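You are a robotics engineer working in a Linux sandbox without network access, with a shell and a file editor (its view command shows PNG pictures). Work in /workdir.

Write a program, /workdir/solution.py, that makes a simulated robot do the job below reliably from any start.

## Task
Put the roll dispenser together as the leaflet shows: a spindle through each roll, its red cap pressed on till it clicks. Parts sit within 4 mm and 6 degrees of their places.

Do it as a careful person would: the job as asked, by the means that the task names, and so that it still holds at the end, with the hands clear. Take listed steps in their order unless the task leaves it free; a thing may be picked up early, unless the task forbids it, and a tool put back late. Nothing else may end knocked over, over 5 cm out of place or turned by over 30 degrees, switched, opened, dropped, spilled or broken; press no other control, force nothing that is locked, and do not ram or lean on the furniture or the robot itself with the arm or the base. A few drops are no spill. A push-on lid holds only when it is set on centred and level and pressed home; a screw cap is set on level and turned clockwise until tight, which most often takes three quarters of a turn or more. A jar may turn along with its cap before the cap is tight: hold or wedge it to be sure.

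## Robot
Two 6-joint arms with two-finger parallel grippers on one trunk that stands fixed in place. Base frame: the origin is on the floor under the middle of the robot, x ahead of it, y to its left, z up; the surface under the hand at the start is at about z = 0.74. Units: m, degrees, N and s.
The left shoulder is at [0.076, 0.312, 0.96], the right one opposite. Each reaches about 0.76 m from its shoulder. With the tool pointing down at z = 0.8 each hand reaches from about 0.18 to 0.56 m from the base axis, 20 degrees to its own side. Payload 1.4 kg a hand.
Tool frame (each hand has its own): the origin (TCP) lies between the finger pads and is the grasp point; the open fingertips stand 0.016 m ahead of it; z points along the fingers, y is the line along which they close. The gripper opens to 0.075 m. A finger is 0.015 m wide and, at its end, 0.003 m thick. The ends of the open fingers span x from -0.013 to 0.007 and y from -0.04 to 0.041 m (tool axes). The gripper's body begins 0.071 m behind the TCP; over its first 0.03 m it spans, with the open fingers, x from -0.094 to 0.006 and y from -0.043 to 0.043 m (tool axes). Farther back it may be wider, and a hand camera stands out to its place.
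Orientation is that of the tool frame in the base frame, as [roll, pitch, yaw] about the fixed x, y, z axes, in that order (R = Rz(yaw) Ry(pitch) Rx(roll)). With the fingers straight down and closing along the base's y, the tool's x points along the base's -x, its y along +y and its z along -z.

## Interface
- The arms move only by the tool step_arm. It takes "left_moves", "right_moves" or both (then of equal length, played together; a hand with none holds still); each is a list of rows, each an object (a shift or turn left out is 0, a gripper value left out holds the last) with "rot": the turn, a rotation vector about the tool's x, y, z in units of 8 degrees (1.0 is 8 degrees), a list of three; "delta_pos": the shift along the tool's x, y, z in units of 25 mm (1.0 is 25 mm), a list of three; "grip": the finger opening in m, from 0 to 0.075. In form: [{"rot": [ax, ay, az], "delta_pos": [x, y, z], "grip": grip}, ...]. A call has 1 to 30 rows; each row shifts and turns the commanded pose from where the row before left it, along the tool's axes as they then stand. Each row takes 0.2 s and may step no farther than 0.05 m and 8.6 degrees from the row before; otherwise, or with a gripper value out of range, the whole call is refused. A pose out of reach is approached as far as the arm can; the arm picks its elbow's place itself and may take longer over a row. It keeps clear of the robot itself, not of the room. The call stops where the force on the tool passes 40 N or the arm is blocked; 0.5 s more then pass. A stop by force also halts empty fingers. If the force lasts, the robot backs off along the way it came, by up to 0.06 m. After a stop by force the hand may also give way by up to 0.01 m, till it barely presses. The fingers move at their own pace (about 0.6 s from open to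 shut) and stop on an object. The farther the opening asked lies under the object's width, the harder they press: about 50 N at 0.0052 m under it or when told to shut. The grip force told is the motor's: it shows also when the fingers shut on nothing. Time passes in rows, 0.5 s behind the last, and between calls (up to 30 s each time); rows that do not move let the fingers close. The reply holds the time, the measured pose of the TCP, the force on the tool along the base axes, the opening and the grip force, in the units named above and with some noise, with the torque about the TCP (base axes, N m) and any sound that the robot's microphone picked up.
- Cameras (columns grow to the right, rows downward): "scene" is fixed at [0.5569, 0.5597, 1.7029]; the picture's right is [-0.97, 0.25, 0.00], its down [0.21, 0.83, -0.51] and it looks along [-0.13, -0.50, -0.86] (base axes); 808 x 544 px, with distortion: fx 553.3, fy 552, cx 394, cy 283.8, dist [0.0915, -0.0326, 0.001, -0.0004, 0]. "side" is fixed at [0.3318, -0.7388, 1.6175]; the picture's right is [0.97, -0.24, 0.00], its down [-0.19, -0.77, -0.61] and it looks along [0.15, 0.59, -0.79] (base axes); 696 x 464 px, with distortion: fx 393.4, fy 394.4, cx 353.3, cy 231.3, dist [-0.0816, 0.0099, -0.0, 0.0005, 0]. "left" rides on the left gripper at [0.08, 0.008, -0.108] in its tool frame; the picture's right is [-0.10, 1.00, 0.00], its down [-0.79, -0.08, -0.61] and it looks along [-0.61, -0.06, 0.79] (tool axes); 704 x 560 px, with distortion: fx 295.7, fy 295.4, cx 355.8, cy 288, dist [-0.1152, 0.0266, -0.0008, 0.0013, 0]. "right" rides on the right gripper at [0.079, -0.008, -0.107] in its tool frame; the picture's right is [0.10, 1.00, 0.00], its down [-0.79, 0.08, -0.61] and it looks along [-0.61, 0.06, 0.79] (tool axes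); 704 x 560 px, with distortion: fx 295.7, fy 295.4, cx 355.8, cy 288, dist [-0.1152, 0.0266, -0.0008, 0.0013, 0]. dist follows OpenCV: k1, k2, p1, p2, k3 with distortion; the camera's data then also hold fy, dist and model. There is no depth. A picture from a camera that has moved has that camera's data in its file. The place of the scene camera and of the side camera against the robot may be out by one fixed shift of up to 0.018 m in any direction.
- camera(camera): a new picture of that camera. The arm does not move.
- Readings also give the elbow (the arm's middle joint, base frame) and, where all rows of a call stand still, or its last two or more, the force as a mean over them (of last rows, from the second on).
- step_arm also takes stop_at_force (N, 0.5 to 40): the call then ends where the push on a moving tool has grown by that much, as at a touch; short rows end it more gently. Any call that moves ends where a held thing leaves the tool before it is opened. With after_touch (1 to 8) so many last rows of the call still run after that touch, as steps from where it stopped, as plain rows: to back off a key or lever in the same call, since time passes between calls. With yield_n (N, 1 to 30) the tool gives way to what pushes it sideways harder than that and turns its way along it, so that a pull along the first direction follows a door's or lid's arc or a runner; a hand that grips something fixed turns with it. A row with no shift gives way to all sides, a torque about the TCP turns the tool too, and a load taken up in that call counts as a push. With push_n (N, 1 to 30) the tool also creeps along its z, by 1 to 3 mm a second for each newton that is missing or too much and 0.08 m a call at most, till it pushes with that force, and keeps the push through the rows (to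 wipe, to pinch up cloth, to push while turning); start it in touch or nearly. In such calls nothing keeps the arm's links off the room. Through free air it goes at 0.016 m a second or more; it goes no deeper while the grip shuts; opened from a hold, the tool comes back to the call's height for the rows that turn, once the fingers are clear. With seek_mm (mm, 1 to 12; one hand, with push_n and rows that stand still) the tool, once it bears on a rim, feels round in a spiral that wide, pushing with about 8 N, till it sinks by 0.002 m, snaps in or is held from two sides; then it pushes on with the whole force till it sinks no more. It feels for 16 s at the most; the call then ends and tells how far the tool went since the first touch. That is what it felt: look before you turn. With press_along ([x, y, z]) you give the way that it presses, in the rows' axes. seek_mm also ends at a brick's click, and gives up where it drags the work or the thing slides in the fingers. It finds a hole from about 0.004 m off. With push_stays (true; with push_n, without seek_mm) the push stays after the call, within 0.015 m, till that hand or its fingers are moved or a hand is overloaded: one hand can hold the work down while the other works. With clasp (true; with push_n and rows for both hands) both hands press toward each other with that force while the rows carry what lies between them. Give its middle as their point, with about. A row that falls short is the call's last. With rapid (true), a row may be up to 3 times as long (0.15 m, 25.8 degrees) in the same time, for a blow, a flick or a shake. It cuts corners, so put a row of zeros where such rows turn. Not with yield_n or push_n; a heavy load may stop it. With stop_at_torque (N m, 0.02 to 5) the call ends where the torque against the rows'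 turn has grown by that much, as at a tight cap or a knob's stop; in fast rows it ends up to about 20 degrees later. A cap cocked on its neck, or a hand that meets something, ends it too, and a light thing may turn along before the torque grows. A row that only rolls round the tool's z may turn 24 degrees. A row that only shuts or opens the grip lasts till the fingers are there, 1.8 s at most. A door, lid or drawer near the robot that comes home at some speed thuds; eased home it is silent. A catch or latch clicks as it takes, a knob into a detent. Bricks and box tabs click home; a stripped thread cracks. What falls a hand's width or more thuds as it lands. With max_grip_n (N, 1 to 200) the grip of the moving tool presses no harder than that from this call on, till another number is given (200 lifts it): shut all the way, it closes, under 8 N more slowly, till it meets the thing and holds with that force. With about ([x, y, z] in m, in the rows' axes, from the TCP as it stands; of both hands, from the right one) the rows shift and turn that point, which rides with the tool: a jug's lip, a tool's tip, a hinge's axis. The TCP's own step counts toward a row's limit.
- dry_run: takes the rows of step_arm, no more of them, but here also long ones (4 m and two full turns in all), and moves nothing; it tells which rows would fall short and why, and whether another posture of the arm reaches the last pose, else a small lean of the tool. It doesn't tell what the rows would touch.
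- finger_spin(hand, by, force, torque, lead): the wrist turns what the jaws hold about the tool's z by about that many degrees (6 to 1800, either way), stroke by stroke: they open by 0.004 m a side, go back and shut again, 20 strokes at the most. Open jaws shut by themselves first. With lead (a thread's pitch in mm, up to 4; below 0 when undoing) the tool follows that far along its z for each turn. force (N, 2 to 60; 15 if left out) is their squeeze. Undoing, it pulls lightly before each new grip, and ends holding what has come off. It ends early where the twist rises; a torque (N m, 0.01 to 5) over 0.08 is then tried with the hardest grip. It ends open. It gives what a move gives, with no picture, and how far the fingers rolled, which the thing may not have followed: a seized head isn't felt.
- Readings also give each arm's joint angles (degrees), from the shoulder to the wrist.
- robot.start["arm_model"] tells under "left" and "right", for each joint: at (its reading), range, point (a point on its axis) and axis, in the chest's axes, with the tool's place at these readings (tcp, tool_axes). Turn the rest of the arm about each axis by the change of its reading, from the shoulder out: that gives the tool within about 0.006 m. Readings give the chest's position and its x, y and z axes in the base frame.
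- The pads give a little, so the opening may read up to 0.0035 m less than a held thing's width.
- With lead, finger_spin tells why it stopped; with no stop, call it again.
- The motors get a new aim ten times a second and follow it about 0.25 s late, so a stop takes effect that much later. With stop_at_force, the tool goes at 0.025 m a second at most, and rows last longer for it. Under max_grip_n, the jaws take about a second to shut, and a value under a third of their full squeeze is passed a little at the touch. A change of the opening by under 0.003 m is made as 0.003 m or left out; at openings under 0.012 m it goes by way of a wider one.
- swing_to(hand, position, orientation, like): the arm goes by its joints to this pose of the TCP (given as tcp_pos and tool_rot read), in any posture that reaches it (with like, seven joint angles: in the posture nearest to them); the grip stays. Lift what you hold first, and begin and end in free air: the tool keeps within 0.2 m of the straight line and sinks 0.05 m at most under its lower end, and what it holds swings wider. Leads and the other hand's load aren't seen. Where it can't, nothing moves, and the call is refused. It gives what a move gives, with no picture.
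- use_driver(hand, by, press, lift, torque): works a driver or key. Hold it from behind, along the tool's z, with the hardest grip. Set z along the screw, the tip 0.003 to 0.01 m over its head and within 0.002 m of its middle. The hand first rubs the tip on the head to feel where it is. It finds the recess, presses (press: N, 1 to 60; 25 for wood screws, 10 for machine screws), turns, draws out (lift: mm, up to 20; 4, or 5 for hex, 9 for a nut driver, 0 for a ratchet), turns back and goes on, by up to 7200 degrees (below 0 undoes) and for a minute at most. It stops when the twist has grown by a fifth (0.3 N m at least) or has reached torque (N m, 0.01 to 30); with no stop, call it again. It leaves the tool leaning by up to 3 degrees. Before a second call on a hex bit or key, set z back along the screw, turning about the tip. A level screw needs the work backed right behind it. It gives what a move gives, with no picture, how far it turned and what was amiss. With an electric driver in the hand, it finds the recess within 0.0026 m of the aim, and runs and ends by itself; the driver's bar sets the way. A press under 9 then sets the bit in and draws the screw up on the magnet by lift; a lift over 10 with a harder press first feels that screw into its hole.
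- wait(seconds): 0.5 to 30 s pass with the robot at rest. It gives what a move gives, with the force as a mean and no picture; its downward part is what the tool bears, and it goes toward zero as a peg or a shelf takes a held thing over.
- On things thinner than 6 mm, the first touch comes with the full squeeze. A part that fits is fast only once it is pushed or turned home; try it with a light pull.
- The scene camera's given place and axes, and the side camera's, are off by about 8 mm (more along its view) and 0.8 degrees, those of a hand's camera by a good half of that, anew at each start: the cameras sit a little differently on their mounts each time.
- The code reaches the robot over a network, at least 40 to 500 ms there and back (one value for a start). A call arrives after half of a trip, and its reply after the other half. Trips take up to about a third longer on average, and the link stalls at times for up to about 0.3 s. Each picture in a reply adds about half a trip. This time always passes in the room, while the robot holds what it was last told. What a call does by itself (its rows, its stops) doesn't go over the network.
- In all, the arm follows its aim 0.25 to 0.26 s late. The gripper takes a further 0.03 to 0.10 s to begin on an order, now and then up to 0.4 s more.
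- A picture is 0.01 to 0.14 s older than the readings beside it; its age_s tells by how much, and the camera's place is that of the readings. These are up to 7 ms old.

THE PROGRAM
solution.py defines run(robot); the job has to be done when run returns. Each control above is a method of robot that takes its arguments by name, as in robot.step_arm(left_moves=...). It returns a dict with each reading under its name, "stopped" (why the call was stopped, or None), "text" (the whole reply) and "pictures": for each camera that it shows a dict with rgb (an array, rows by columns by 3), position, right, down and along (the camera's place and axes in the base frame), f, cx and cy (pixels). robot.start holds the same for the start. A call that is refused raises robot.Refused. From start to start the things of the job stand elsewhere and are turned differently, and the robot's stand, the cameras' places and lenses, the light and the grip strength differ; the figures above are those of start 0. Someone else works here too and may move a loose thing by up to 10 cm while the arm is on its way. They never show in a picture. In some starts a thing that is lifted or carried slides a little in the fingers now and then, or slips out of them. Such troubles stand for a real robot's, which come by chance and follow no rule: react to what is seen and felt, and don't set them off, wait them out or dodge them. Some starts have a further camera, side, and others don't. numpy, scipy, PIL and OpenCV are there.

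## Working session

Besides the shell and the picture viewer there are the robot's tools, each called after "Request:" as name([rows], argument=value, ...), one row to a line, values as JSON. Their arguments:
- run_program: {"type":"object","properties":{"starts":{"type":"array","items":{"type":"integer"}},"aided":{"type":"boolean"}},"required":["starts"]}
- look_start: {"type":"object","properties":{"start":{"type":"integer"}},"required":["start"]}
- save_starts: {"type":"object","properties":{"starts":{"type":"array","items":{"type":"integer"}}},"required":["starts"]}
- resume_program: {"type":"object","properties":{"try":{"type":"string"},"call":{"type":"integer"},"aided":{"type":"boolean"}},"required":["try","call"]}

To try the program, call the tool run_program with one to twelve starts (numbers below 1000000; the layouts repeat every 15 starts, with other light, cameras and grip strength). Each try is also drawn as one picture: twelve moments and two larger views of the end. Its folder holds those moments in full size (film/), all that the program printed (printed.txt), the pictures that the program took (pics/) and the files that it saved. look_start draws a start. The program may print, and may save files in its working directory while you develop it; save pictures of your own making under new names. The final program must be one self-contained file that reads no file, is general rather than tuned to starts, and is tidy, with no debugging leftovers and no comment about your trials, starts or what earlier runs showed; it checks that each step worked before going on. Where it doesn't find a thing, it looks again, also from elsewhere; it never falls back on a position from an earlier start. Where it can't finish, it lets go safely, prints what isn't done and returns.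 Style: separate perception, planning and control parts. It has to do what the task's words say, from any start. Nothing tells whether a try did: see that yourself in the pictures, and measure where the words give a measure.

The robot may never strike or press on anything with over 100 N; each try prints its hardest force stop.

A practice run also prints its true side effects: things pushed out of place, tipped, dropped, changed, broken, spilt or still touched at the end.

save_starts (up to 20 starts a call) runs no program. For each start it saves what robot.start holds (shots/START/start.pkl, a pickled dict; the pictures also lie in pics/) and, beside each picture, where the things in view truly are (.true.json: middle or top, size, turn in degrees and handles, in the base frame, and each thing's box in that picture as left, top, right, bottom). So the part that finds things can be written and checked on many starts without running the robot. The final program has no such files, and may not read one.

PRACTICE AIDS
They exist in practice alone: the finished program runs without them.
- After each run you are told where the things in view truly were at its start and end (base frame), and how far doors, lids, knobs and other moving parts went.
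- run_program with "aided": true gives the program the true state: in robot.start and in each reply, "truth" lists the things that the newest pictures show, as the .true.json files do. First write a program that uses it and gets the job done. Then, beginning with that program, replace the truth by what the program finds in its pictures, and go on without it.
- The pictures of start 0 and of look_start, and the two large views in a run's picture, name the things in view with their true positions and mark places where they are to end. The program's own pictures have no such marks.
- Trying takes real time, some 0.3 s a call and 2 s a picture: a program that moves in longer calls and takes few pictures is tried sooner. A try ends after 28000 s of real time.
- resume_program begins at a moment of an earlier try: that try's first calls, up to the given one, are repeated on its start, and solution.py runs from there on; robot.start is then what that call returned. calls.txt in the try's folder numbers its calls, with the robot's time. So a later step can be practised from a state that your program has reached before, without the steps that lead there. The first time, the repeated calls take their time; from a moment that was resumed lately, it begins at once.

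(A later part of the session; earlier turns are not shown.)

```bash
cd /workdir && for f in $(grep -l "fit_bar>feel_for" runs/0[2-3]*/trace.txt | grep -v 039_start168); do echo $f; grep -B2 -A2 "fit_bar>feel_for" $f | cut -c1-170 | head -12; done; echo; for f in runs/03[69]*/trace.txt; do grep -A1 "settle_load>settle>line\|fit_bar>line" $f | grep "method>fit_bar>line . n[45]" | head -1 | cut -c1-170; done; cat m0.txt m1.txt
```

```text
runs/020_start81/trace.txt
  391 t631 settle_load>settle>line R n1 at[281 185 805] F[ 1  3 -1] w19.2 lead[ 0 -1  0  0  0 -1] push0 on frame [ 90.1 -88.8  44.5] [-89.9 -88.7  44.1]  
  392 t632 method>fit_bar>line R n4 at[280 186 798] F[-1 -1  7] w19.1 lead[ 0  1 -2  1  0  0] push0 on frame [ 88.7 -89.2  36.7] [-91.3 -88.4  39.3]  
  393 t634 fit_bar>feel_for>line R n6 at[280 186 796] F[-2 -3  4] w19.1 lead[ 0  1 -2  1  0 -1] push0 on frame [ 88.8 -88.7  35.3] [-91.1 -88.5  38.1]  
  394 t636 fit_bar>feel_for>line R n9 at[280 186 796] F[-1 -5  4] w19.1 lead[ 0  1 -2  1  0  0] push0 on frame [ 88.6 -89.1  34.7] [-91.3 -88.5  37.5]  
  395 t638 method>fit_bar>line R n2 at[278 187 803] F[-1  1 -3] w19.1 lead[ 0  0 -2  2  0  0] push0 on frame [ 87.9 -89.9  42. ] [-92.1 -90.8  43.5]  
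396 LOOK right by fit_bar 1.6s frame:23,3,1/0 green:24,3,0/0 white:23,2,1/-1 brown:23,4,0/0 bar:23,4,-1/-1
runs/035_start147/trace.txt
  380 t519 settle_load>settle>line R n1 at[381  61 798] F[-2 -1 -1] w19.2 lead[ 0  0 -1  1  0  0] push0 on frame [ 89.1 -87.8  45.2] [-90.9 -88.3  45.7]  
  381 t520 method>fit_bar>line R n4 at[381  61 791] F[ 1  2 13] w19.2 lead[ 0  1  0 -1 -1  0] push0 on frame [ 88.7 -88.4  38.2] [-91.3 -88.1  39.7]  
  382 t522 fit_bar>feel_for>line R n6 at[381  61 791] F[-2 -4  9] w19.2 lead[0 1 0 0 0 0] push0 on frame [ 88.5 -88.8  38.5] [-91.5 -88.1  39.5]  
  383 t525 fit_bar>feel_for>line R n10 at[382  61 791] F[-3 -4 11] w19.2 lead[ 0  0  1 -1  0  0] push0 on frame [ 89.4 -88.4  38.5] [-90.6 -87.2  39. ]  
  384 t526 method>fit_bar>line R n2 at[380  60 799] F[ 3  4 -1] w19.2 lead[0 0 0 0 0 0] push0 on frame [ 89.9 -89.9  46.6] [-90.1 -89.7  46.8]  
385 LOOK right by fit_bar 0.7s frame:-7,-5,0/-1 green:-6,-7,0/-1 white:-7,-6,0/-1 brown:-8,-5,0/-1 bar:-7,-4,-1/-1
runs/036_start156/trace.txt
  363 t520 settle_load>settle>line R n1 at[288 192 796] F[-1 -2 -1] w19.2 lead[ 0 -1  1 -1  0  0] push0 on frame [ 89.7 -88.8  44.5] [-90.3 -89.   44.6]  
  364 t522 method>fit_bar>line R n4 at[288 192 786] F[0 0 0] w19.2 lead[ 0  0  1 -1  0  0] push0 on frame [ 88.8 -88.7  34.1] [-91.2 -89.1  34.9]  
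  365 t524 fit_bar>feel_for>line R n6 at[288 193 785] F[-1 -3 -2] w19.2 lead[ 0  0  1 -1  0  0] push0 on frame [ 88.7 -88.4  33. ] [-91.3 -88.9  34.9]  
  366 t526 fit_bar>feel_for>line R n10 at[288 192 785] F[-2 -3  0] w19.1 lead[ 0  0  1 -1  0  0] push0 on frame [ 89.  -88.5  32.5] [-91.  -88.9  34.8]  
  367 t528 method>fit_bar>line R n2 at[288 191 800] F[ 2  4 -1] w19.1 lead[0 0 0 0 0 0] push0 on frame [ 90.2 -89.2  48.2] [-89.8 -89.3  48.3]  
368 LOOK right by fit_bar 0.6s frame:19,6,1/0 green:19,7,0/0 white:20,6,0/0 brown:19,7,0/0 bar:19,6,0/0 s1:19,8,0/0
runs/036_start158/trace.txt
  445 t596 settle_load>settle>line L n1 at[383 320 794] F[ 0  0 -1] w19.2 lead[0 0 0 0 0 0] push0 on frame [-90.  -89.   44.7] [ 90.  -89.3  44.5]  
  446 t598 method>fit_bar>line L n4 at[380 321 787] F[-2 -1 29] w19.2 lead[ 0  1  1 -3  0  0] push0 on frame [-89.3 -92.7  37.1] [ 90.7 -92.3  38. ]  
  447 t599 fit_bar>feel_for>line L n5 at[380 321 788] F[-3 -1 29] w19.2 lead[ 0  1  1 -2  0  0] push0 on frame [-90. -92.  38.] [ 90.  -91.5  37.6]  
  448 t602 fit_bar>feel_for>line L n8 at[381 322 787] F[-5 -5 28] w19.2 lead[ 0  1  1 -2 -1  0] push0 on frame [-90.9 -92.   38.5] [ 89.1 -91.4  36.8]  
  449 t603 method>fit_bar>line L n3 at[383 320 799] F[ 0  0 -2] w19.2 lead[0 0 0 1 0 0] push0 on frame [-90.4 -88.5  50. ] [ 89.6 -88.8  48.2]  
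450 LOOK left by fit_bar 0.5s frame:-1,1,0/-1 green:1,1,-1/-1 white:0,0,0/0 brown:0,3,-1/-1 bar:1,4,-1/-1
--
  454 t606 settle_load>settle>line L n1 at[383 321 795] F[ 2  0 -1] w19.2 lead[0 0 0 0 0 0] push0 on frame [-90.  -88.2  45.5] [ 90.  -89.   43.9]  
  455 t608 method>fit_bar>line L n4 at[382 322 787] F[-3 -1 29] w19.2 lead[ 0  1  1 -2  0  0] push0 on frame [-90.9 -91.1  37.7] [ 89.1 -90.6  37.4]  
  456 t609 fit_bar>feel_for>line L n5 at[382 322 787] F[-3 -1 27] w19.2 lead[ 0  1  0 -2  0  0] push0 on frame [-90.6 -91.   37.2] [ 89.4 -90.7  36.9]  
  457 t612 fit_bar>feel_for>line L n8 at[382 323 788] F[-3 -3 28] w19.2 lead[ 0  1  1 -2  0  0] push0 on frame [-91.6 -91.   38.2] [ 88.3 -90.4  37. ]  
  458 t613 method>fit_bar>line L n3 at[383 320 800] F[ 2  0 -1] w19.2 lead[0 0 0 1 0 0] push0 on frame [-88.8 -88.6  50. ] [ 91.2 -88.7  49.3]  
runs/036_start159/trace.txt
  338 t543 settle_load>settle>line R n1 at[309 137 799] F[ 1  1 -1] w19.1 lead[ 0 -1  1 -1  0  0] push0 on frame [-89.6 -88.9  44.4] [ 90.4 -89.8  44.8]  
  339 t545 method>fit_bar>line R n4 at[310 138 793] F[-2 -3 14] w19.1 lead[ 0  0  2 -1  0  0] push0 on frame [-91.3 -87.2  39.3] [ 88.7 -88.5  37.5]  
  340 t547 fit_bar>feel_for>line R n6 at[309 138 789] F[-2 -4  5] w19.1 lead[ 0  0  0  0 -1  0] push0 on frame [-90.9 -88.9  36.1] [ 89.1 -89.8  33.3]  
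  341 t550 fit_bar>feel_for>line R n10 at[310 137 788] F[-2 -6  4] w19.1 lead[ 0  0  1 -1  0  0] push0 on frame [-90.  -87.6  34.2] [ 89.9 -89.2  33. ]  
  342 t551 method>fit_bar>line R n3 at[309 136 785] F[-1 -1 22] w19.1 lead[ 0  1  2 -3  0  0] push0 on frame [-89.3 -87.9  31.4] [ 90.7 -89.7  30.7]  
343 LOOK right by fit_bar 0.8s frame:10,-2,1/0 green:10,-3,0/0 white:9,-3,0/-1 brown:10,-2,0/0 bar:10,-2,5/-1
--
  349 t560 settle_load>settle>line R n1 at[308 136 801] F[ 3  6 -1] w19.1 lead[ 0 -1  2 -1  0  0] push0 on frame [-89.3 -89.5  44.5] [ 90.7 -89.3  44.7]  
  350 t561 method>fit_bar>line R n4 at[308 135 795] F[-2 -4 12] w19.1 lead[ 0  0  2 -2  0  0] push0 on frame [-88.6 -89.5  38.4] [ 91.4 -89.4  38.9]  
  351 t564 fit_bar>feel_for>line R n8 at[308 136 795] F[-3 -4 10] w19.1 lead[ 0  0  2 -2  0  0] push0 on frame [-89.6 -89.5  38.4] [ 90.4 -89.3  38.4]  
  352 t567 fit_bar>feel_for>line R n14 at[309 138 787] F[-4 -4  0] w19.1 lead[0 0 1 0 0 0] push0 on frame [-92.5 -88.5  31.9] [ 87.5 -88.4  29.7]  
  353 t569 method>fit_bar>line R n2 at[309 138 780] F[-2 -3  3] w19.1 lead[ 0 -1  2 -1  0  0] push0 on frame [-92.4 -88.9  24.6] [ 87.6 -88.8  23. ]  
runs/039_start172/trace.txt
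  351 t583 settle_load>settle>line R n1 at[334  75 799] F[0 1 1] w18.9 lead[0 0 0 0 0 0] push0 on frame [-90.3 -88.8  45.6] [ 89.7 -88.7  45.2]  
  352 t584 method>fit_bar>line R n4 at[333  74 793] F[-2 -4 21] w18.9 lead[ 0  1  1 -2  0  0] push0 on frame [-89.9 -89.6  38.7] [ 90.1 -89.4  38.6]  
  353 t586 fit_bar>feel_for>line R n5 at[334  76 782] F[-2 -2 -1] w18.9 lead[0 0 0 0 0 0] push0 on frame [-91.5 -88.5  28.9] [ 88.5 -88.3  27.5]  
  354 t588 method>fit_bar>line R n2 at[333  75 778] F[-2  0  5] w18.9 lead[0 0 0 0 0 0] push0 on frame [-91.2 -88.8  24.2] [ 88.8 -89.   23.5]  
355 LOOK right by fit_bar 0.5s frame:3,-3,0/-1 green:4,-4,-1/0 white:3,-4,0/0 brown:3,-3,0/-1 bar:3,0,0/0
runs/039_start174/trace.txt
  331 t476 settle_load>settle>line R n1 at[303 141 801] F[0 0 0] w19.1 lead[ 1 -1  2 -2 -1  0] push0 on frame [-89.7 -88.7  45.7] [ 90.3 -89.   45.8]  
  332 t477 method>fit_bar>line R n4 at[304 143 794] F[ 0  2 13] w19.1 lead[ 1  0  3 -2  0  0] push0 on frame [-92.1 -88.6  39.3] [ 87.9 -89.   37.8]  
  333 t479 fit_bar>feel_for>line R n6 at[305 146 794] F[-2 -5 11] w19.1 lead[ 1  0  2 -1  0  0] push0 on frame [-95.2 -87.4  40.3] [ 84.8 -87.7  36.1]  
  334 t482 fit_bar>feel_for>line R n10 at[308 150 794] F[-2 -4  8] w19.1 lead[1 0 2 0 0 0] push0 on frame [-100.2  -86.4   42.8] [ 79.6 -86.4  34.9]  
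  335 t483 method>fit_bar>line R n3 at[308 143 808] F[-2 -3  0] w19.1 lead[ 0 -1  3 -2  0  0] push0 on frame [-92.9 -84.5  52.5] [ 87.1 -85.6  53.1]  
336 RETAKE right 0.7s

  399 t542 method>fit_bar>line R n4 at[272  38 782] F[0 0 1] w19.2 lead[0 0 0 1 0 0] push0 on frame [-90.1 -88.6  31.6] [ 89.9 -88.7  31.7]  
  437 t621 method>fit_bar>line L n4 at[392 322 782] F[-1 -1  0] w19.1 lead[0 0 0 0 0 1] push0 on frame [-89.  -89.2  29.6] [ 91.  -88.4  30.2]  
  383 t545 method>fit_bar>line R n4 at[254   4 788] F[0 1 0] w19.5 lead[ 0  1 -1  0  0  0] push0 on frame [ 90.6 -90.4  29.4] [-89.4 -90.6  29.3]  
  380 t622 method>fit_bar>line R n4 at[283  78 783] F[-1  0  0] w19.4 lead[0 0 0 0 0 0] push0 on frame [-89.5 -89.3  30.5] [ 90.5 -89.3  30.5]  
  369 t586 method>fit_bar>line R n4 at[ 254 -168  793] F[ 0  0 -1] w19.2 lead[0 0 0 0 0 0] push0 on frame [-88.5 -90.3  40.7] [ 91.5 -90.9  41.4]  
  364 t522 method>fit_bar>line R n4 at[288 192 786] F[0 0 0] w19.2 lead[ 0  0  1 -1  0  0] push0 on frame [ 88.8 -88.7  34.1] [-91.2 -89.1  34.9]  
  446 t598 method>fit_bar>line L n4 at[380 321 787] F[-2 -1 29] w19.2 lead[ 0  1  1 -3  0  0] push0 on frame [-89.3 -92.7  37.1] [ 90.7 -92.3  38. ]  
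  339 t545 method>fit_bar>line R n4 at[310 138 793] F[-2 -3 14] w19.1 lead[ 0  0  2 -1  0  0] push0 on frame [-91.3 -87.2  39.3] [ 88.7 -88.5  37.5]  
  400 t573 method>fit_bar>line L n4 at[268 340 781] F[0 1 0] w19.1 lead[0 0 0 0 0 0] push0 on frame [ 90.4 -88.6  29.8] [-89.6 -88.6  29.3]  
  353 t505 method>fit_bar>line R n4 at[300  53 784] F[-1 -1  1] w19.2 lead[ 0  0  0 -1  0  0] push0 on frame [-90.1 -89.   32.1] [ 89.9 -88.8  32.5]  
  377 t529 method>fit_bar>line R n4 at[ 280 -135  782] F[0 0 0] w19.2 lead[0 1 0 0 0 0] push0 on frame [ 90.4 -89.5  30.2] [-89.6 -89.2  30.2]  
  336 t448 method>fit_bar>line R n4 at[270  14 784] F[0 0 2] w19.2 lead[ 0  0  0 -1  0  0] push0 on frame [ 89.7 -88.7  31.3] [-90.3 -88.3  30.7]  
  369 t588 method>fit_bar>line R n4 at[269  83 797] F[ 0 -2 18] w19.3 lead[ 0  1  0 -1  0  0] push0 on frame [-90.8 -89.2  38.9] [ 89.1 -89.2  38.1]  
  352 t584 method>fit_bar>line R n4 at[333  74 793] F[-2 -4 21] w18.9 lead[ 0  1  1 -2  0  0] push0 on frame [-89.9 -89.6  38.7] [ 90.1 -89.4  38.6]  
  332 t477 method>fit_bar>line R n4 at[304 143 794] F[ 0  2 13] w19.1 lead[ 1  0  3 -2  0  0] push0 on frame [-92.1 -88.6  39.3] [ 87.9 -89.   37.8]  
31 rest S.LRS.R...S. 6 | frame S...SD.RLLSD 8 | bar SD.RS.RR!LS. 8 | white roll SDL.SD..L.SD 8 | green roll S..RSD..LLSD 8 | brown roll SDL.SD....SD 7 | leaflet SD..SDRR..SD 8  
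140 rest SD.RSDR...SD 8 | frame SD.RSDRR..SD 9 | bar SD.RSDR...SD 8 | white roll SDL.SD.RLLSD 10 | green roll SDLRSD.RLLSD 11 | brown roll SDL.SDRRLLSD 11 | leaflet S!..S!..!!S! 3  
138 rest S...S..RR.. 4 | frame SDLRSDRRRLL 11 | bar SDL.SDRRRLL 10 | white roll SD.RSD..RL. 7 | green roll SDL..D...LL 6 | brown roll SD...D...LL 5 | leaflet SD..SD..R.L 6  
142 rest SD.RSD.R...D 7 | frame SD.RSDRRLLSD 11 | bar SD.RSDRR..SD 9 | white roll SDL.SDRRL.SD 10 | green roll .DLRSD..LLSD 9 | brown roll SDLRSD.RL.SD 10 | leaflet SD..SDRRLLSD 10  
```

```bash
cd /workdir && pkill -f t97.py; cat m0.txt m1.txt | cut -c1-200; grep -n "rest:" runs/039_start165/trace.txt | cut -c1-200 | awk 'NR%3==0' | head -30; echo; awk '$1>=126 && $1<=175 || /====|TROUBLE/' runs/039_start170/trace.txt | sed -n 8,75p | cut -c1-230
```

```text
31 rest S.LRS.R...S. 6 | frame S...SD.RLLSD 8 | bar SD.RS.RR!LS. 8 | white roll SDL.SD..L.SD 8 | green roll S..RSD..LLSD 8 | brown roll SDL.SD....SD 7 | leaflet SD..SDRR..SD 8  
140 rest SD.RSDR...SD 8 | frame SD.RSDRR..SD 9 | bar SD.RSDR...SD 8 | white roll SDL.SD.RLLSD 10 | green roll SDLRSD.RLLSD 11 | brown roll SDL.SDRRLLSD 11 | leaflet S!..S!..!!S! 3  
146 rest .D..SD.....D 4 | frame SD.RSDRR.LSD 10 | bar .D.RSDR...SD 7 | white roll SD.R.DRR.LSD 9 | green roll SD.R.DRR...D 7 | brown roll .DLR.DRRLL.D 9 | leaflet SDL.SD..LLSD 9  
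149 rest ...R.DR....D 4 | frame SDLRSD.RLLSD 11 | bar ....SDR...SD 5 | white roll SD..SDRR.LSD 9 | green roll SD.RSDRR..SD 9 | brown roll SDLRSDRRLLSD 12 | leaflet SD..SD...LSD 7  
138 rest S...S..RR.. 4 | frame SDLRSDRRRLL 11 | bar SDL.SDRRRLL 10 | white roll SD.RSD..RL. 7 | green roll SDL..D...LL 6 | brown roll SD...D...LL 5 | leaflet SD..SD..R.L 6  
142 rest SD.RSD.R...D 7 | frame SD.RSDRRLLSD 11 | bar SD.RSDRR..SD 9 | white roll SDL.SDRRL.SD 10 | green roll .DLRSD..LLSD 9 | brown roll SDLRSD.RL.SD 10 | leaflet SD..SDRRLLSD 10  
147 rest .DLR.D..... 4 | frame SD...DRRRLL 8 | bar .D.R.D..... 3 | white roll SD..SD!RRL. 7 | green roll SDLRSD...LL 8 | brown roll SDL.SD...LL 7 | leaflet SD..SD.RR.L 7  
150 rest .D...DRR..SD 6 | frame SDL.SD..L.SD 8 | bar .D..SDRR..SD 7 | white roll SD.RSDRRLLSD 11 | green roll SDLRSDRRLLSD 12 | brown roll SDL.S...LLS. 7 | leaflet SD..SDRR.LSD 9  
6:6 LOOK right by survey 0.7s frame:-2,1,0/0 rest:0,1,0/0 green:-2,2,0/1 white:-2,5,0/0 bar:0,1,0/0 s1:-1,1,0/0 s2:0,2,-2/0 s3:1,3,-2/0
13:13 LOOK left by survey 0.9s frame:-4,2,0/0 rest:-1,2,0/0 green:-4,3,0/1 white:-4,5,0/0 brown:-5,4,0/0 s3:-1,3,-2/0 c2:-4,4,0/2 c3:-5,3,0/-1
26:24 LOOK right by lay_down 0.6s rest:-1,2,0/0 green:-1,0,-2/0 bar:-1,1,0/0 s1:-2,2,0/0 s2:-2,2,-1/0 s3:-1,3,-3/0
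49:46 LOOK right by confirm 0.4s rest:-3,3,1/0 green:-3,1,-1/1 bar:-1,3,0/0 s1:-3,3,1/0 s2:-3,5,0/0 s3:-2,4,-2/0
122:116 LOOK right by confirm 0.5s rest:-3,4,1/0 bar:-1,3,0/0 s1:-3,5,1/0 s2:-2,5,1/0
167:159 LOOK right by confirm 0.3s rest:-3,4,1/0 bar:-1,3,0/1 s2:-2,3,2/0 s3:-1,3,0/0
196:187 LOOK right by confirm 0.3s rest:-3,3,1/0 bar:-1,2,0/1 s3:-1,3,-1/0
216:207 LOOK left by line_up 0.9s frame:-6,4,0/1 rest:-3,3,1/0 green:-6,5,0/1 white:-6,4,0/1 brown:-6,4,0/1 bar:-1,2,0/1 s2:-6,4,1/1 s3:-3,2,2/9
232:223 LOOK left by line_up 0.8s frame:-6,4,0/1 rest:-3,3,1/0 green:-6,4,0/1 white:-6,4,0/1 brown:-6,4,0/1 bar:-1,2,0/1 s1:-6,4,1/1 s2:-6,4,1/1 s3:-4,6,-1/12
410:END 376 leaflet:(718,-54,741/-84) frame:-5,4,0/1 rest:-2,-42,1/-2 green:-6,5,0/1 white:-6,2,1/1 brown:-6,3,0/1 bar:-6,5,0/1 s1:-5,4,1/0 s2:-6,5,1/1 s3:-6,4,1/1 c1:-7,5,-1/1 c2:-7,5,-1/1 c3:-6,4,0/

  126 t211 go>settle>line R n1 at[ 390 -580  823] F[ 3 -3 -1] w26.8 lead[0 0 1 0 0 0] push0 on frame [124.6 -43.2  80.1] [368.6 -44.4  79.6]  
127 RETAKE left 0.9s
129 LOOK left by line_up 2.4s frame:5,-4,0/-1 rest:2,-7,0/0 green:5,-6,-1/-1 white:6,-3,-1/-1 brown:6,-4,0/-1 s1:-4,16,8/-20 s2:2,-8,0/-1 s3:2,-7,0/0
  130 t218 go>settle>line R n2 at[ 393 -588  823] F[-3  4 -1] w26.8 lead[ 0 -1  1  0  0  0] push0 on frame [126.5 -42.6  77.9] [370.5 -42.2  79.7]  
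  131 t219 go>settle>line R n1 at[ 390 -585  820] F[ 4 -3 -2] w26.8 lead[ 0 -1  1  0 -1  0] push0 on frame [123.2 -45.3  78.8] [367.2 -44.8  77.6]  
  132 t220 go>settle>line R n1 at[ 391 -587  823] F[-1  1 -1] w26.8 lead[0 0 0 0 0 0] push0 on frame [125.6 -45.5  77.9] [369.6 -44.9  79.7]  
133 RETAKE left 0.8s
135 LOOK left by line_up 2.6s frame:5,-4,0/-1 rest:1,-7,0/0 green:5,-6,-1/-1 white:6,-2,-1/-1 brown:6,-4,0/-1 s1:-4,22,10/-29 s2:2,-8,0/-1 s3:2,-6,0/0
  136 t227 settle_load>settle>line R n1 at[ 392 -590  822] F[ 3 -2 -1] w26.8 lead[0 0 0 0 0 0] push0 on frame [124.4 -44.7  79.3] [368.4 -44.2  80.1]  
  137 t229 watch_tip>go>travel L n4 at[ 292 -200  964] F[ 0  0 -1] w74.7 lead[ 0  0  0 -1  0  0] push0   
138 LOOK left by line_up 0.9s frame:5,-4,0/-1 rest:1,-7,0/0 green:5,-6,-1/-1 white:6,-4,-1/-1 brown:6,-4,0/-1 bar:-1,-10,0/-1 s1:-3,3,4/-50 s2:2,-8,0/0 s3:2,-7,0/0 c1:10,-5,0/-1
  139 t231 line_up>go>travel R n2 at[ 392 -578  825] F[-2  3 -1] w26.8 lead[0 0 0 1 0 0] push0 on frame [130.6 -41.6  71.2] [374.5 -42.   77.5]  
140 LOOK left by line_up 0.6s frame:5,-4,0/-1 rest:1,-8,0/0 green:5,-5,-1/-1 white:6,-4,-1/-1 brown:6,-3,0/-1 bar:-1,-10,0/-1 s1:-2,1,2/-38 s2:2,-8,0/0 s3:2,-7,0/0 c1:10,-5,0/-1
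  141 t232 go>settle>line R n1 at[ 389 -572  824] F[ 4 -4 -1] w26.8 lead[ 0  0 -1  1  0  0] push0 on frame [127.4 -43.4  72.1] [371.4 -43.2  75.3]  
  142 t233 go>settle>line R n1 at[ 392 -573  826] F[ 2 -2  0] w26.8 lead[ 0  0 -1  1  0  0] push0 on frame [128.9 -40.7  73. ] [372.9 -40.7  77.9]  
  143 t234 go>settle>line R n1 at[ 391 -573  826] F[ 4 -5 -1] w26.8 lead[0 0 0 1 0 0] push0 on frame [128.4 -41.6  73.7] [372.4 -41.7  77.3]  
144 LOOK left by line_up 0.8s frame:5,-4,0/-1 rest:1,-8,0/0 green:5,-5,-1/-1 white:6,-4,-1/-1 brown:6,-3,0/-1 bar:-1,-10,0/-1 s1:-1,-1,1/-28 s2:2,-9,0/0 s3:2,-7,0/0 c1:10,-5,0/-1
  145 t236 go>settle>line R n1 at[ 390 -572  826] F[ 3 -3 -1] w26.8 lead[ 0  0 -1  1  0  0] push0 on frame [129.2 -41.7  72. ] [373.2 -42.3  76.5]  
  146 t237 go>settle>line R n1 at[ 391 -572  828] F[-2  2 -1] w26.8 lead[ 0  1 -1  1  0  0] push0 on frame [129.6 -40.7  71.7] [373.5 -41.2  78. ]  
  147 t238 go>settle>line R n1 at[ 394 -574  828] F[-2  1  0] w26.8 lead[0 0 0 1 0 0] push0 on frame [132.3 -38.7  69.7] [376.2 -39.2  77.7]  
148 LOOK left by line_up 0.7s frame:5,-4,0/-1 rest:1,-8,0/0 green:6,-5,-1/-1 white:6,-4,-1/-1 brown:6,-3,0/-1 bar:-1,-10,0/-1 s1:-1,0,0/-38 s2:2,-9,0/0 s3:2,-7,0/0 c1:10,-5,0/-1
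TROUBLE Trouble('the spindle 1 does not line up with the frame') ['attempt', 'method', 'fit_spindle', 'thread', 'aim_spindle', 'line_up']
  149 t240 attempt>empty_hand>exert L n1 at[ 291 -199  965] F[1 0 0] w74.7 lead[0 0 0 0 1 0] push0   
  150 t240 attempt>empty_hand>exert R n1 at[ 394 -574  828] F[-2  2 -1] w26.8 lead[0 0 0 1 0 0] push0 on frame [133.1 -38.8  69.6] [377.  -39.   76.9]  
  151 t245 park>retire>travel L n19 at[272 422 972] F[ 2  0 -1] w74.7 lead[ 0  0  1 -1  0  0] push0   
  152 t249 lay_down>go>travel R n17 at[ 550 -251  818] F[-5  0  0] w26.8 lead[ 0 -1  3 -2  1  0] push0 on frame [-145.1  234.1   57.3] [ 93.7 185.1  67.1]  
153 LOOK right by lay_down 0.4s frame:5,-4,0/-1 green:5,-5,-1/-1 white:6,-3,-1/-1
  154 t251 empty_hand>lay_down>line R n3 at[ 546 -251  774] F[0 1 0] w26.8 lead[0 0 0 0 0 0] push0 on frame [-145.9  232.    16.4] [ 92.6 180.8  23.5]  
  155 t252 empty_hand>lay_down>line R n2 at[ 550 -247  763] F[-4  1  1] w26.8 lead[ 0  0  1 -1  0  0] push0 on frame [-148.8  236.5    9.3] [ 89.7 185.5  13.1]  
  156 t254 lay_down>let_go>grip R n1 at[ 550 -247  764] F[1 0 0] w43.7 lead[ 0  0  1 -1  0  0] push0   
  157 t255 let_go>back_off>line R n5 at[ 552 -268  827] F[-1  0  0] w43.7 lead[ 0 -1  1 -1  0  0] push0   
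158 LOOK right by confirm 0.6s frame:4,-3,0/-1 rest:1,-6,0/0 green:4,-3,-1/-1 white:5,-2,-1/-1 s1:5,-5,-1/-5
  159 t260 park>retire>travel R n13 at[ 272 -420  973] F[ 1 -1  1] w43.7 lead[0 0 1 0 0 0] push0   
160 LOOK scene by take_stock 0.6s frame:4,-3,0/-1 rest:1,-6,0/0 green:4,-4,-1/-1 white:5,-3,-1/-1 brown:5,-3,0/-1 bar:0,-9,0/-1 s1:5,-5,-1/-5 s2:2,-7,0/0 s3:2,-5,0/0 c1:8,-3,0/-1 c2:9,-2,-1/0 c3:6,-2,0/0
161 LOOK side by take_stock 0.5s frame:4,-4,1/-1 rest:1,-6,0/0 green:5,-4,-1/-1 white:5,-3,0/-1 brown:5,-3,0/-1 s1:5,-5,-1/-5 s3:2,-6,0/0 c1:9,-3,0/-1 c2:9,-2,-1/0 c3:6,-2,0/0
==== fit_spindle() after call 161 t260
  162 t265 approach>go>travel R n15 at[ 337 -673  827] F[-3  4  1] w43.7 lead[ 0  0  1 -1  0  0] push0   
163 LOOK right by confirm 0.2s rest:1,-6,0/0 bar:0,-9,0/-1 s2:2,-7,0/0 s3:2,-7,0/0
  164 t267 close_in>descend>line R n3 at[ 344 -668  795] F[-1  0  0] w43.7 lead[ 0  0  1 -1  0 -1] push0   
  165 t268 close_in>descend>line R n3 at[ 357 -662  768] F[0 0 1] w43.7 lead[ 0  0  0 -1  0  0] push0   
  166 t269 descend>settle>line R n1 at[ 356 -662  767] F[-1  2  1] w43.7 lead[ 0  0  0  0 -1  0] push0   
  167 t270 take>close_in>grip R n1 at[ 356 -662  765] F[ 0  0 -1] w27.0 lead[ 0  0  1 -1 -1  0] push0   
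  168 t271 fetch>lift>line R n5 at[ 355 -663  821] F[ 0  0 -2] w27.0 lead[ 0 -1  0  0 -1  0] push0   
  169 t276 watch_tip>go>travel L n17 at[ 370 -126  897] F[-3  3  0] w74.7 lead[ 0  0  1 -1  0  0] push0   
  170 t277 line_up>go>travel R n5 at[ 389 -564  820] F[-2  2 -1] w27.0 lead[0 0 1 0 0 0] push0 on frame [126.8 -42.5  78.3] [370.7 -41.9  74.4]  
171 RETAKE left 1.1s
173 LOOK left by line_up 1.9s frame:4,-3,1/-1 rest:0,-6,0/0 green:5,-5,-1/-1 white:5,-3,0/-1 brown:5,-3,0/-1 s1:5,-5,-1/-5 s2:1,-4,0/2 s3:1,-6,0/0
  174 t284 settle_load>settle>line R n1 at[ 387 -563  818] F[-2  3  0] w26.8 lead[ 0 -1  1  0  0  0] push0 on frame [124.8 -45.8  78.7] [368.7 -43.7  72.6]  
  175 t285 settle_load>settle>line R n1 at[ 385 -563  817] F[1 0 0] w26.8 lead[ 0 -1  1  0  0  0] push0 on frame [124.8 -44.5  79.4] [368.7 -44.9  72.1]  
==== adjust('brown roll', 2) after call 194 t310
==== fit_spindle() after call 205 t327
==== adjust('white roll', 1) after call 240 t380
==== fit_spindle() after call 250 t395
==== adjust('green roll', 0) after call 291 t447
==== fit_cap() after call 302 t464
==== fit_cap() after call 337 t514
==== fit_cap() after call 373 t558
==== adjust('white roll', 1) after call 408 t604
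==== fit_bar() after call 422 t625
==== inspect() after call 463 t681
```

```bash
cd /workdir && awk '/^====|TROUBLE/{if(n>=262&&n<=345)print; next} {n=$1} n>=262 && n<=345' runs/039_start173/trace.txt | cut -c1-220
```

```text
  262 t406 <genexpr>>slide>line R n7 at[463 122 784] F[-4 -4 -2] w27.0 lead[ 0  0 -1 -1  1  0] push0 on frame [-92.6  74.3  39.3] [151.4  74.7  37.8]  
  263 t407 settle_load>settle>line R n1 at[463 122 786] F[-3 -2 -1] w27.0 lead[ 0  0  0 -1  1  0] push0 on frame [-92.5  74.6  40.3] [151.5  74.9  39.3]  
  264 t408 push_home>slide>line R n5 at[467 139 785] F[0 2 0] w27.0 lead[ 0  0  0 -2  1  0] push0 on frame [-109.7   76.8   41.2] [134.3  76.3  39.1]  
  265 t410 push_home>slide>line R n3 at[467 149 783] F[-4 -5 -1] w27.0 lead[ 0  1 -1 -1  1  0] push0 on frame [-119.6   75.1   40.6] [124.3  75.6  37.2]  
  266 t412 push_home>slide>line R n7 at[468 157 785] F[-5 -5  0] w27.0 lead[ 1  2 -4  0  0 -1] push0 on frame [-127.6   75.3   40.1] [116.4  75.8  39. ]  
  267 t413 leave>let_go>grip R n1 at[473 161 789] F[ 1 -1  2] w42.0 lead[ 1  2 -3  1  0 -1] push0   
  268 t414 let_go>back_off>line R n5 at[467 113 836] F[ 4  4 -1] w42.0 lead[ 0  1 -2  1  0  0] push0   
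269 LOOK right by confirm 0.6s frame:0,-1,1/-1 green:1,-5,0/0 white:0,-2,0/-1 brown:-1,0,0/-1 s1:0,-1,1/-1 s2:0,-3,0/179 s3:2,-19,3/-2
==== adjust('green roll', 0) after call 269 t414
  270 t420 park>retire>travel R n19 at[ 271 -425  967] F[ 2 -1  1] w42.0 lead[ 1 -1  0  1  0 -2] push0   
  271 t422 approach>go>travel L n7 at[487 295 856] F[-3  1  0] w52.7 lead[0 0 0 0 0 0] push0   
272 LOOK left by confirm 0.5s frame:-1,-2,1/-1 rest:-6,-4,0/-1 green:0,-4,0/0 white:-1,-3,0/-1 brown:-2,-2,0/-1 s1:-1,-1,1/-1
  273 t424 close_in>descend>line L n3 at[486 294 815] F[ 0 -1  0] w52.7 lead[0 1 0 0 0 0] push0   
  274 t425 close_in>descend>line L n3 at[485 295 785] F[0 1 0] w52.7 lead[ 0  1  0 -1  0  0] push0   
  275 t427 take>close_in>grip L n1 at[485 295 784] F[-3  0  0] w43.5 lead[0 0 0 0 0 0] push0   
  276 t428 method>adjust>line L n1 at[485 291 784] F[0 1 1] w43.5 lead[0 0 0 0 0 0] push0 on frame [-90.7  77.4  35.6] [89.3 76.4 35. ]  
  277 t428 leave>let_go>grip L n1 at[484 290 783] F[1 1 0] w53.5 lead[0 1 0 0 0 0] push0   
  278 t430 let_go>back_off>line L n5 at[484 290 848] F[ 0  0 -1] w53.5 lead[0 0 0 0 0 0] push0   
279 LOOK left by confirm 0.6s frame:-1,-2,1/-1 rest:-6,-4,0/-1 green:-2,-4,0/-1 white:-1,-3,0/-1 brown:-2,-2,0/-1
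==== adjust('spindle 3', 0) after call 279 t430
  280 t434 park>retire>travel L n13 at[269 421 971] F[2 1 1] w53.5 lead[0 0 0 0 0 1] push0   
  281 t438 approach>go>travel R n18 at[469  94 839] F[-5 -2  0] w45.0 lead[ 0  0  1 -1  1  1] push0   
282 LOOK right by confirm 0.8s frame:-1,-2,1/-1 green:-2,-4,0/-1 white:-1,-3,0/-1 brown:-2,-2,0/-1 s1:-1,-1,1/-1 s2:-1,-3,0/179 s3:1,-21,4/-2 c1:5,-2,-1/-1 c2:4,0,0/-2
  283 t441 close_in>descend>line R n3 at[469 116 814] F[-4 -3  0] w45.0 lead[ 0  0  1 -1  0  0] push0   
  284 t442 close_in>descend>line R n3 at[471 135 789] F[-4 -4  1] w45.0 lead[ 0  0  1 -1  0  0] push0   
  285 t444 take>close_in>grip R n1 at[469 134 787] F[-2 -1  0] w0.0 lead[0 0 1 0 0 0] push0   
  286 t445 close_in>let_go>grip R n1 at[470 133 787] F[ 1  0 -1] w44.5 lead[0 0 1 0 0 0] push0   
  287 t446 let_go>back_off>line R n5 at[470  91 836] F[3 3 0] w44.5 lead[ 1 -1  1  0  0  0] push0   
TROUBLE Trouble('the right hand did not get hold of the spindle 3') ['attempt', 'method', 'adjust', 'refit_spindle', 'take', 'close_in']
  288 t447 attempt>empty_hand>exert L n1 at[269 421 971] F[0 1 0] w53.5 lead[0 0 0 0 0 1] push0   
  289 t448 attempt>empty_hand>exert R n1 at[470  91 836] F[ 2  2 -1] w44.5 lead[ 1 -1  1  0  0  0] push0   
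  290 t452 park>retire>travel R n18 at[ 270 -420  969] F[ 1 -1  0] w44.5 lead[0 0 0 0 0 0] push0   
291 LOOK scene by take_stock 0.5s frame:-1,-2,1/-1 rest:(434,-59,740/-122) green:-2,-4,0/-1 white:-1,-3,0/-1 brown:-2,-2,0/-1 bar:-10,-8,-1/-1 s1:-1,-1,1/-1 s2:-1,-2,1/179 c1:5,-2,-1/-1 c2:4,0,0/-2 c3:4,0,-1/-1
292 LOOK side by take_stock 0.6s frame:-1,-2,1/-1 rest:(434,-59,740/-122) green:-1,-3,0/-1 white:-1,-2,0/-1 brown:-2,-1,0/-1 bar:-10,-8,-1/-1 s1:-1,-2,2/-1 c1:5,-2,-1/-1 c2:4,0,0/-2 c3:4,0,-1/-1
==== adjust('spindle 3', 0) after call 292 t452
  293 t458 approach>go>travel R n18 at[470  93 841] F[-3 -3  0] w44.5 lead[0 0 1 0 1 1] push0   
294 LOOK right by confirm 0.7s frame:-1,-1,1/-1 green:-1,-3,0/-1 white:-1,-3,0/-1 brown:-2,-1,0/-1 s1:0,-2,2/-1 s2:-1,-3,1/179 s3:2,-22,5/-2 c1:5,-2,-1/-1 c2:4,-1,0/-2
  295 t460 close_in>descend>line R n3 at[467 113 813] F[-3 -3  0] w44.5 lead[1 0 0 0 0 0] push0   
  296 t462 close_in>descend>line R n3 at[470 136 791] F[-3 -4  1] w44.5 lead[0 0 0 0 0 0] push0   
  297 t462 descend>settle>line R n1 at[471 134 789] F[-1 -1  0] w44.5 lead[0 0 0 0 0 0] push0   
  298 t464 take>close_in>grip R n1 at[471 134 789] F[-2 -3  0] w0.0 lead[0 0 1 0 0 0] push0   
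  299 t465 close_in>let_go>grip R n1 at[470 133 786] F[2 2 0] w44.5 lead[0 0 0 0 0 0] push0   
  300 t466 let_go>back_off>line R n5 at[468  90 836] F[ 2  1 -1] w44.5 lead[0 0 0 0 0 0] push0   
TROUBLE Trouble('the right hand did not get hold of the spindle 3') ['attempt', 'method', 'adjust', 'refit_spindle', 'take', 'close_in']
  301 t467 attempt>empty_hand>exert L n1 at[269 421 971] F[0 0 1] w53.5 lead[0 0 0 0 0 1] push0   
  302 t468 attempt>empty_hand>exert R n1 at[468  90 836] F[3 2 0] w44.5 lead[0 0 0 0 0 0] push0   
  303 t472 park>retire>travel R n18 at[ 269 -423  970] F[3 0 1] w44.5 lead[ 1  0  0  0  0 -1] push0   
304 LOOK scene by take_stock 0.4s frame:-1,-2,1/-1 rest:(434,-59,740/-122) green:-1,-3,0/-1 white:-1,-3,0/-1 brown:-2,-1,0/-1 bar:-10,-8,-1/-1 s1:0,-2,2/-1 s2:-1,-2,1/179 c1:5,-2,-1/-1 c2:4,0,0/-2 c3:4,0,-1/-1
305 LOOK side by take_stock 0.6s frame:-1,-1,1/-1 rest:(434,-59,740/-122) green:-1,-3,0/-1 white:-1,-2,0/-1 brown:-2,-1,0/-1 bar:-10,-8,-1/-1 s1:0,-3,2/-1 c1:5,-2,-1/-1 c2:4,-1,0/-2 c3:4,0,-1/-1
==== adjust('spindle 3', 0) after call 305 t472
  306 t478 approach>go>travel R n18 at[470  91 842] F[-3 -2  0] w44.5 lead[ 0  0  1 -1  0  1] push0   
307 LOOK right by confirm 0.5s frame:-1,-1,1/-1 green:-1,-3,0/-1 white:-1,-3,0/-1 brown:-2,-1,0/0 s1:0,-2,2/-1 s2:-1,-3,1/179 s3:2,-22,5/-2 c1:5,-2,-1/-1 c2:4,-1,0/-2
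  308 t480 close_in>descend>line R n3 at[468 115 815] F[-4 -4  1] w44.5 lead[0 0 1 0 0 0] push0   
  309 t482 close_in>descend>line R n3 at[470 134 790] F[-4 -3  0] w44.5 lead[0 0 0 1 0 0] push0   
  310 t483 take>close_in>grip R n1 at[472 134 789] F[-4 -2  0] w0.0 lead[0 0 1 0 0 0] push0   
  311 t484 close_in>let_go>grip R n1 at[471 134 789] F[0 1 0] w44.5 lead[0 0 1 0 0 0] push0   
  312 t485 let_go>back_off>line R n5 at[471  92 838] F[ 0  0 -2] w44.5 lead[ 0 -1  1  0  0  0] push0   
TROUBLE Trouble('the right hand did not get hold of the spindle 3') ['attempt', 'method', 'adjust', 'refit_spindle', 'take', 'close_in']
  313 t486 attempt>empty_hand>exert L n1 at[269 421 972] F[0 0 1] w53.5 lead[0 0 0 0 0 1] push0   
  314 t487 attempt>empty_hand>exert R n1 at[471  92 838] F[0 1 0] w44.5 lead[ 0 -1  1  0  0  0] push0   
  315 t491 park>retire>travel R n18 at[ 272 -422  971] F[ 2 -1  2] w44.5 lead[ 0 -1  1  0  0  0] push0   
316 LOOK scene by take_stock 0.4s frame:-1,-2,1/-1 rest:(434,-59,740/-122) green:-1,-3,0/-1 white:-1,-3,0/-1 brown:-2,-1,0/-1 bar:-10,-8,-1/-1 s1:0,-2,2/-1 s2:-1,-2,1/179 c1:5,-2,-1/-1 c2:4,-1,0/-2 c3:4,0,-1/-1
317 LOOK side by take_stock 0.5s frame:-1,-2,1/-1 rest:(434,-59,740/-122) green:-1,-3,0/-1 white:-1,-3,0/-1 brown:-2,-1,0/0 bar:-10,-8,-1/-1 s1:0,-3,2/-1 s2:-1,-4,2/179 c1:5,-2,-1/-1 c2:4,-1,0/-2 c3:4,0,-1/-1
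==== fit_cap() after call 317 t491
  318 t497 approach>go>travel L n15 at[395 618 826] F[-4 -5  1] w43.5 lead[0 1 0 0 0 0] push0   
319 LOOK left by confirm 0.1s c1:5,-2,-1/-1 c2:4,-1,0/-1 c3:4,-1,0/-1
  320 t498 close_in>descend>line L n3 at[399 611 791] F[ 0 -1  0] w43.5 lead[0 1 0 0 0 0] push0   
  321 t499 close_in>descend>line L n3 at[400 607 760] F[-1  0  0] w43.5 lead[ 0  1 -1  0  0  0] push0   
  322 t501 take>close_in>grip L n1 at[401 607 759] F[-2 -3  1] w26.7 lead[0 1 0 0 0 0] push0   
  323 t503 fetch>lift>line L n5 at[400 608 815] F[-2 -3 -1] w26.7 lead[0 0 0 0 0 0] push0 on frame [-303.8  -41.4   68.8] [50.3 27.5 -0.1]  
  324 t507 approach>go>travel R n18 at[409 121 835] F[-1 -1  2] w44.5 lead[0 0 1 0 0 0] push0   
325 LOOK right by confirm 0.6s frame:-1,-2,1/-1 green:-2,-3,0/-1 white:-1,-3,0/-1 brown:-2,-1,0/-1 s1:0,-3,2/-1 s2:-1,-4,2/179 s3:-6,-19,3/-3 c1:5,-2,-1/-1 c2:4,-1,0/-1
  326 t509 go>settle>line R n2 at[397 124 833] F[ 2  1 -1] w44.5 lead[ 1 -1  1 -1  0  1] push0   
  327 t510 go>settle>line R n1 at[399 124 834] F[ 0 -1 -1] w44.5 lead[ 1 -1  1 -1  0  0] push0   
328 LOOK right by confirm 0.5s frame:-1,-2,1/-1 green:-2,-3,0/-1 white:-1,-3,0/-1 s1:0,-3,2/-1 s2:-1,-4,2/179 c2:4,-1,-1/-1
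  329 t512 close_in>descend>line R n3 at[404 144 809] F[-2 -5  1] w44.5 lead[1 0 0 0 0 0] push0   
  330 t512 descend>settle>line R n1 at[405 144 807] F[-2 -2  0] w44.5 lead[0 0 1 0 0 0] push0   
  331 t514 close_in>descend>line R n3 at[408 158 781] F[-2 -4  0] w44.5 lead[1 0 0 0 0 0] push0   
  332 t515 descend>settle>line R n1 at[410 162 782] F[-3 -4  1] w44.5 lead[ 0  0  1 -1  0  0] push0   
  333 t516 descend>settle>line R n1 at[408 157 778] F[-2 -2  0] w44.5 lead[ 1 -1  1 -1  0  0] push0   
  334 t516 descend>settle>line R n1 at[410 159 780] F[-1 -2 -1] w44.5 lead[ 1 -1  1 -1  0  0] push0   
  335 t517 hold_knob>close_in>grip R n1 at[408 160 781] F[0 0 0] w27.0 lead[ 1 -1  1 -1  0  0] push0   
  336 t519 press_cap>go>travel L n5 at[442 452 812] F[ 1  1 -1] w26.7 lead[ 0  0  1 -1  0  0] push0 on frame [-152.8   16.2   65.1] [57.3  0.6  0.6]  
  337 t520 fit_cap>press_cap>line L n3 at[442 451 785] F[-2 -1  0] w26.7 lead[ 0  0  0 -1  0  0] push0 on frame [-152.3   16.2   38.2] [57.3  0.2  0.3]  
338 LOOK left by press_cap 0.6s frame:-1,-2,1/-1 green:-2,-4,0/-1 white:-1,-3,0/-1 brown:-2,-2,0/0 s1:0,-2,2/-1 s2:-1,-2,2/179 c3:2,-1,-2/-4
  339 t522 fit_cap>press_cap>line L n2 at[439 444 781] F[ 3  3 -1] w26.7 lead[ 0  0  0 -1  0  0] push0 on frame [-144.    14.2   33.6] [57.3 -0.5 -0. ]  
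  340 t523 settle_load>settle>line L n1 at[442 447 783] F[ 3  2 -1] w26.7 lead[ 0  0  0 -1  0  0] push0 on frame [-147.    16.7   35.5] [57.3 -0.1 -0.3]  
  341 t524 settle_load>settle>line L n1 at[440 445 782] F[ 3  2 -1] w26.7 lead[0 0 0 0 0 0] push0 on frame [-145.1   14.9   35.3] [57.3 -0.  -0.2]  
  342 t525 settle_load>settle>line L n1 at[441 447 784] F[-1 -2 -1] w26.7 lead[ 0  1 -1  0  0  0] push0 on frame [-146.9   16.1   36.8] [57.3  0.1 -0.1]  
  343 t526 press_cap>push_on>line L n5 at[440 430 782] F[2 2 0] w26.7 lead[0 0 0 0 0 0] push0 on frame [-130.4   16.5   34.7] [57.3 -0.2 -0.1]  
  344 t528 push_on>press>exert L n2 at[438 426 782] F[0 4 0] w26.7 lead[ 0  0  0 -1  0  0] push4 on frame [-125.7   15.8   35.4] [57.3  0.1  1. ]  
  344 t528 push_on>press>exert R n2 at[408 162 782] F[-3 -7  0] w26.7 lead[ 0 -1  1 -1  0  0] push4   
  345 t529 push_on>press>exert L n2 at[438 424 782] F[2 9 0] w26.7 lead[ 0  0  0 -1  0  0] push8 on frame [-123.9   15.2   34.6] [57.3  0.   1.2]  
  345 t529 push_on>press>exert R n2 at[407 162 782] F[ -3 -11   0] w26.7 lead[ 0  0  1 -1  0  0] push8   
```

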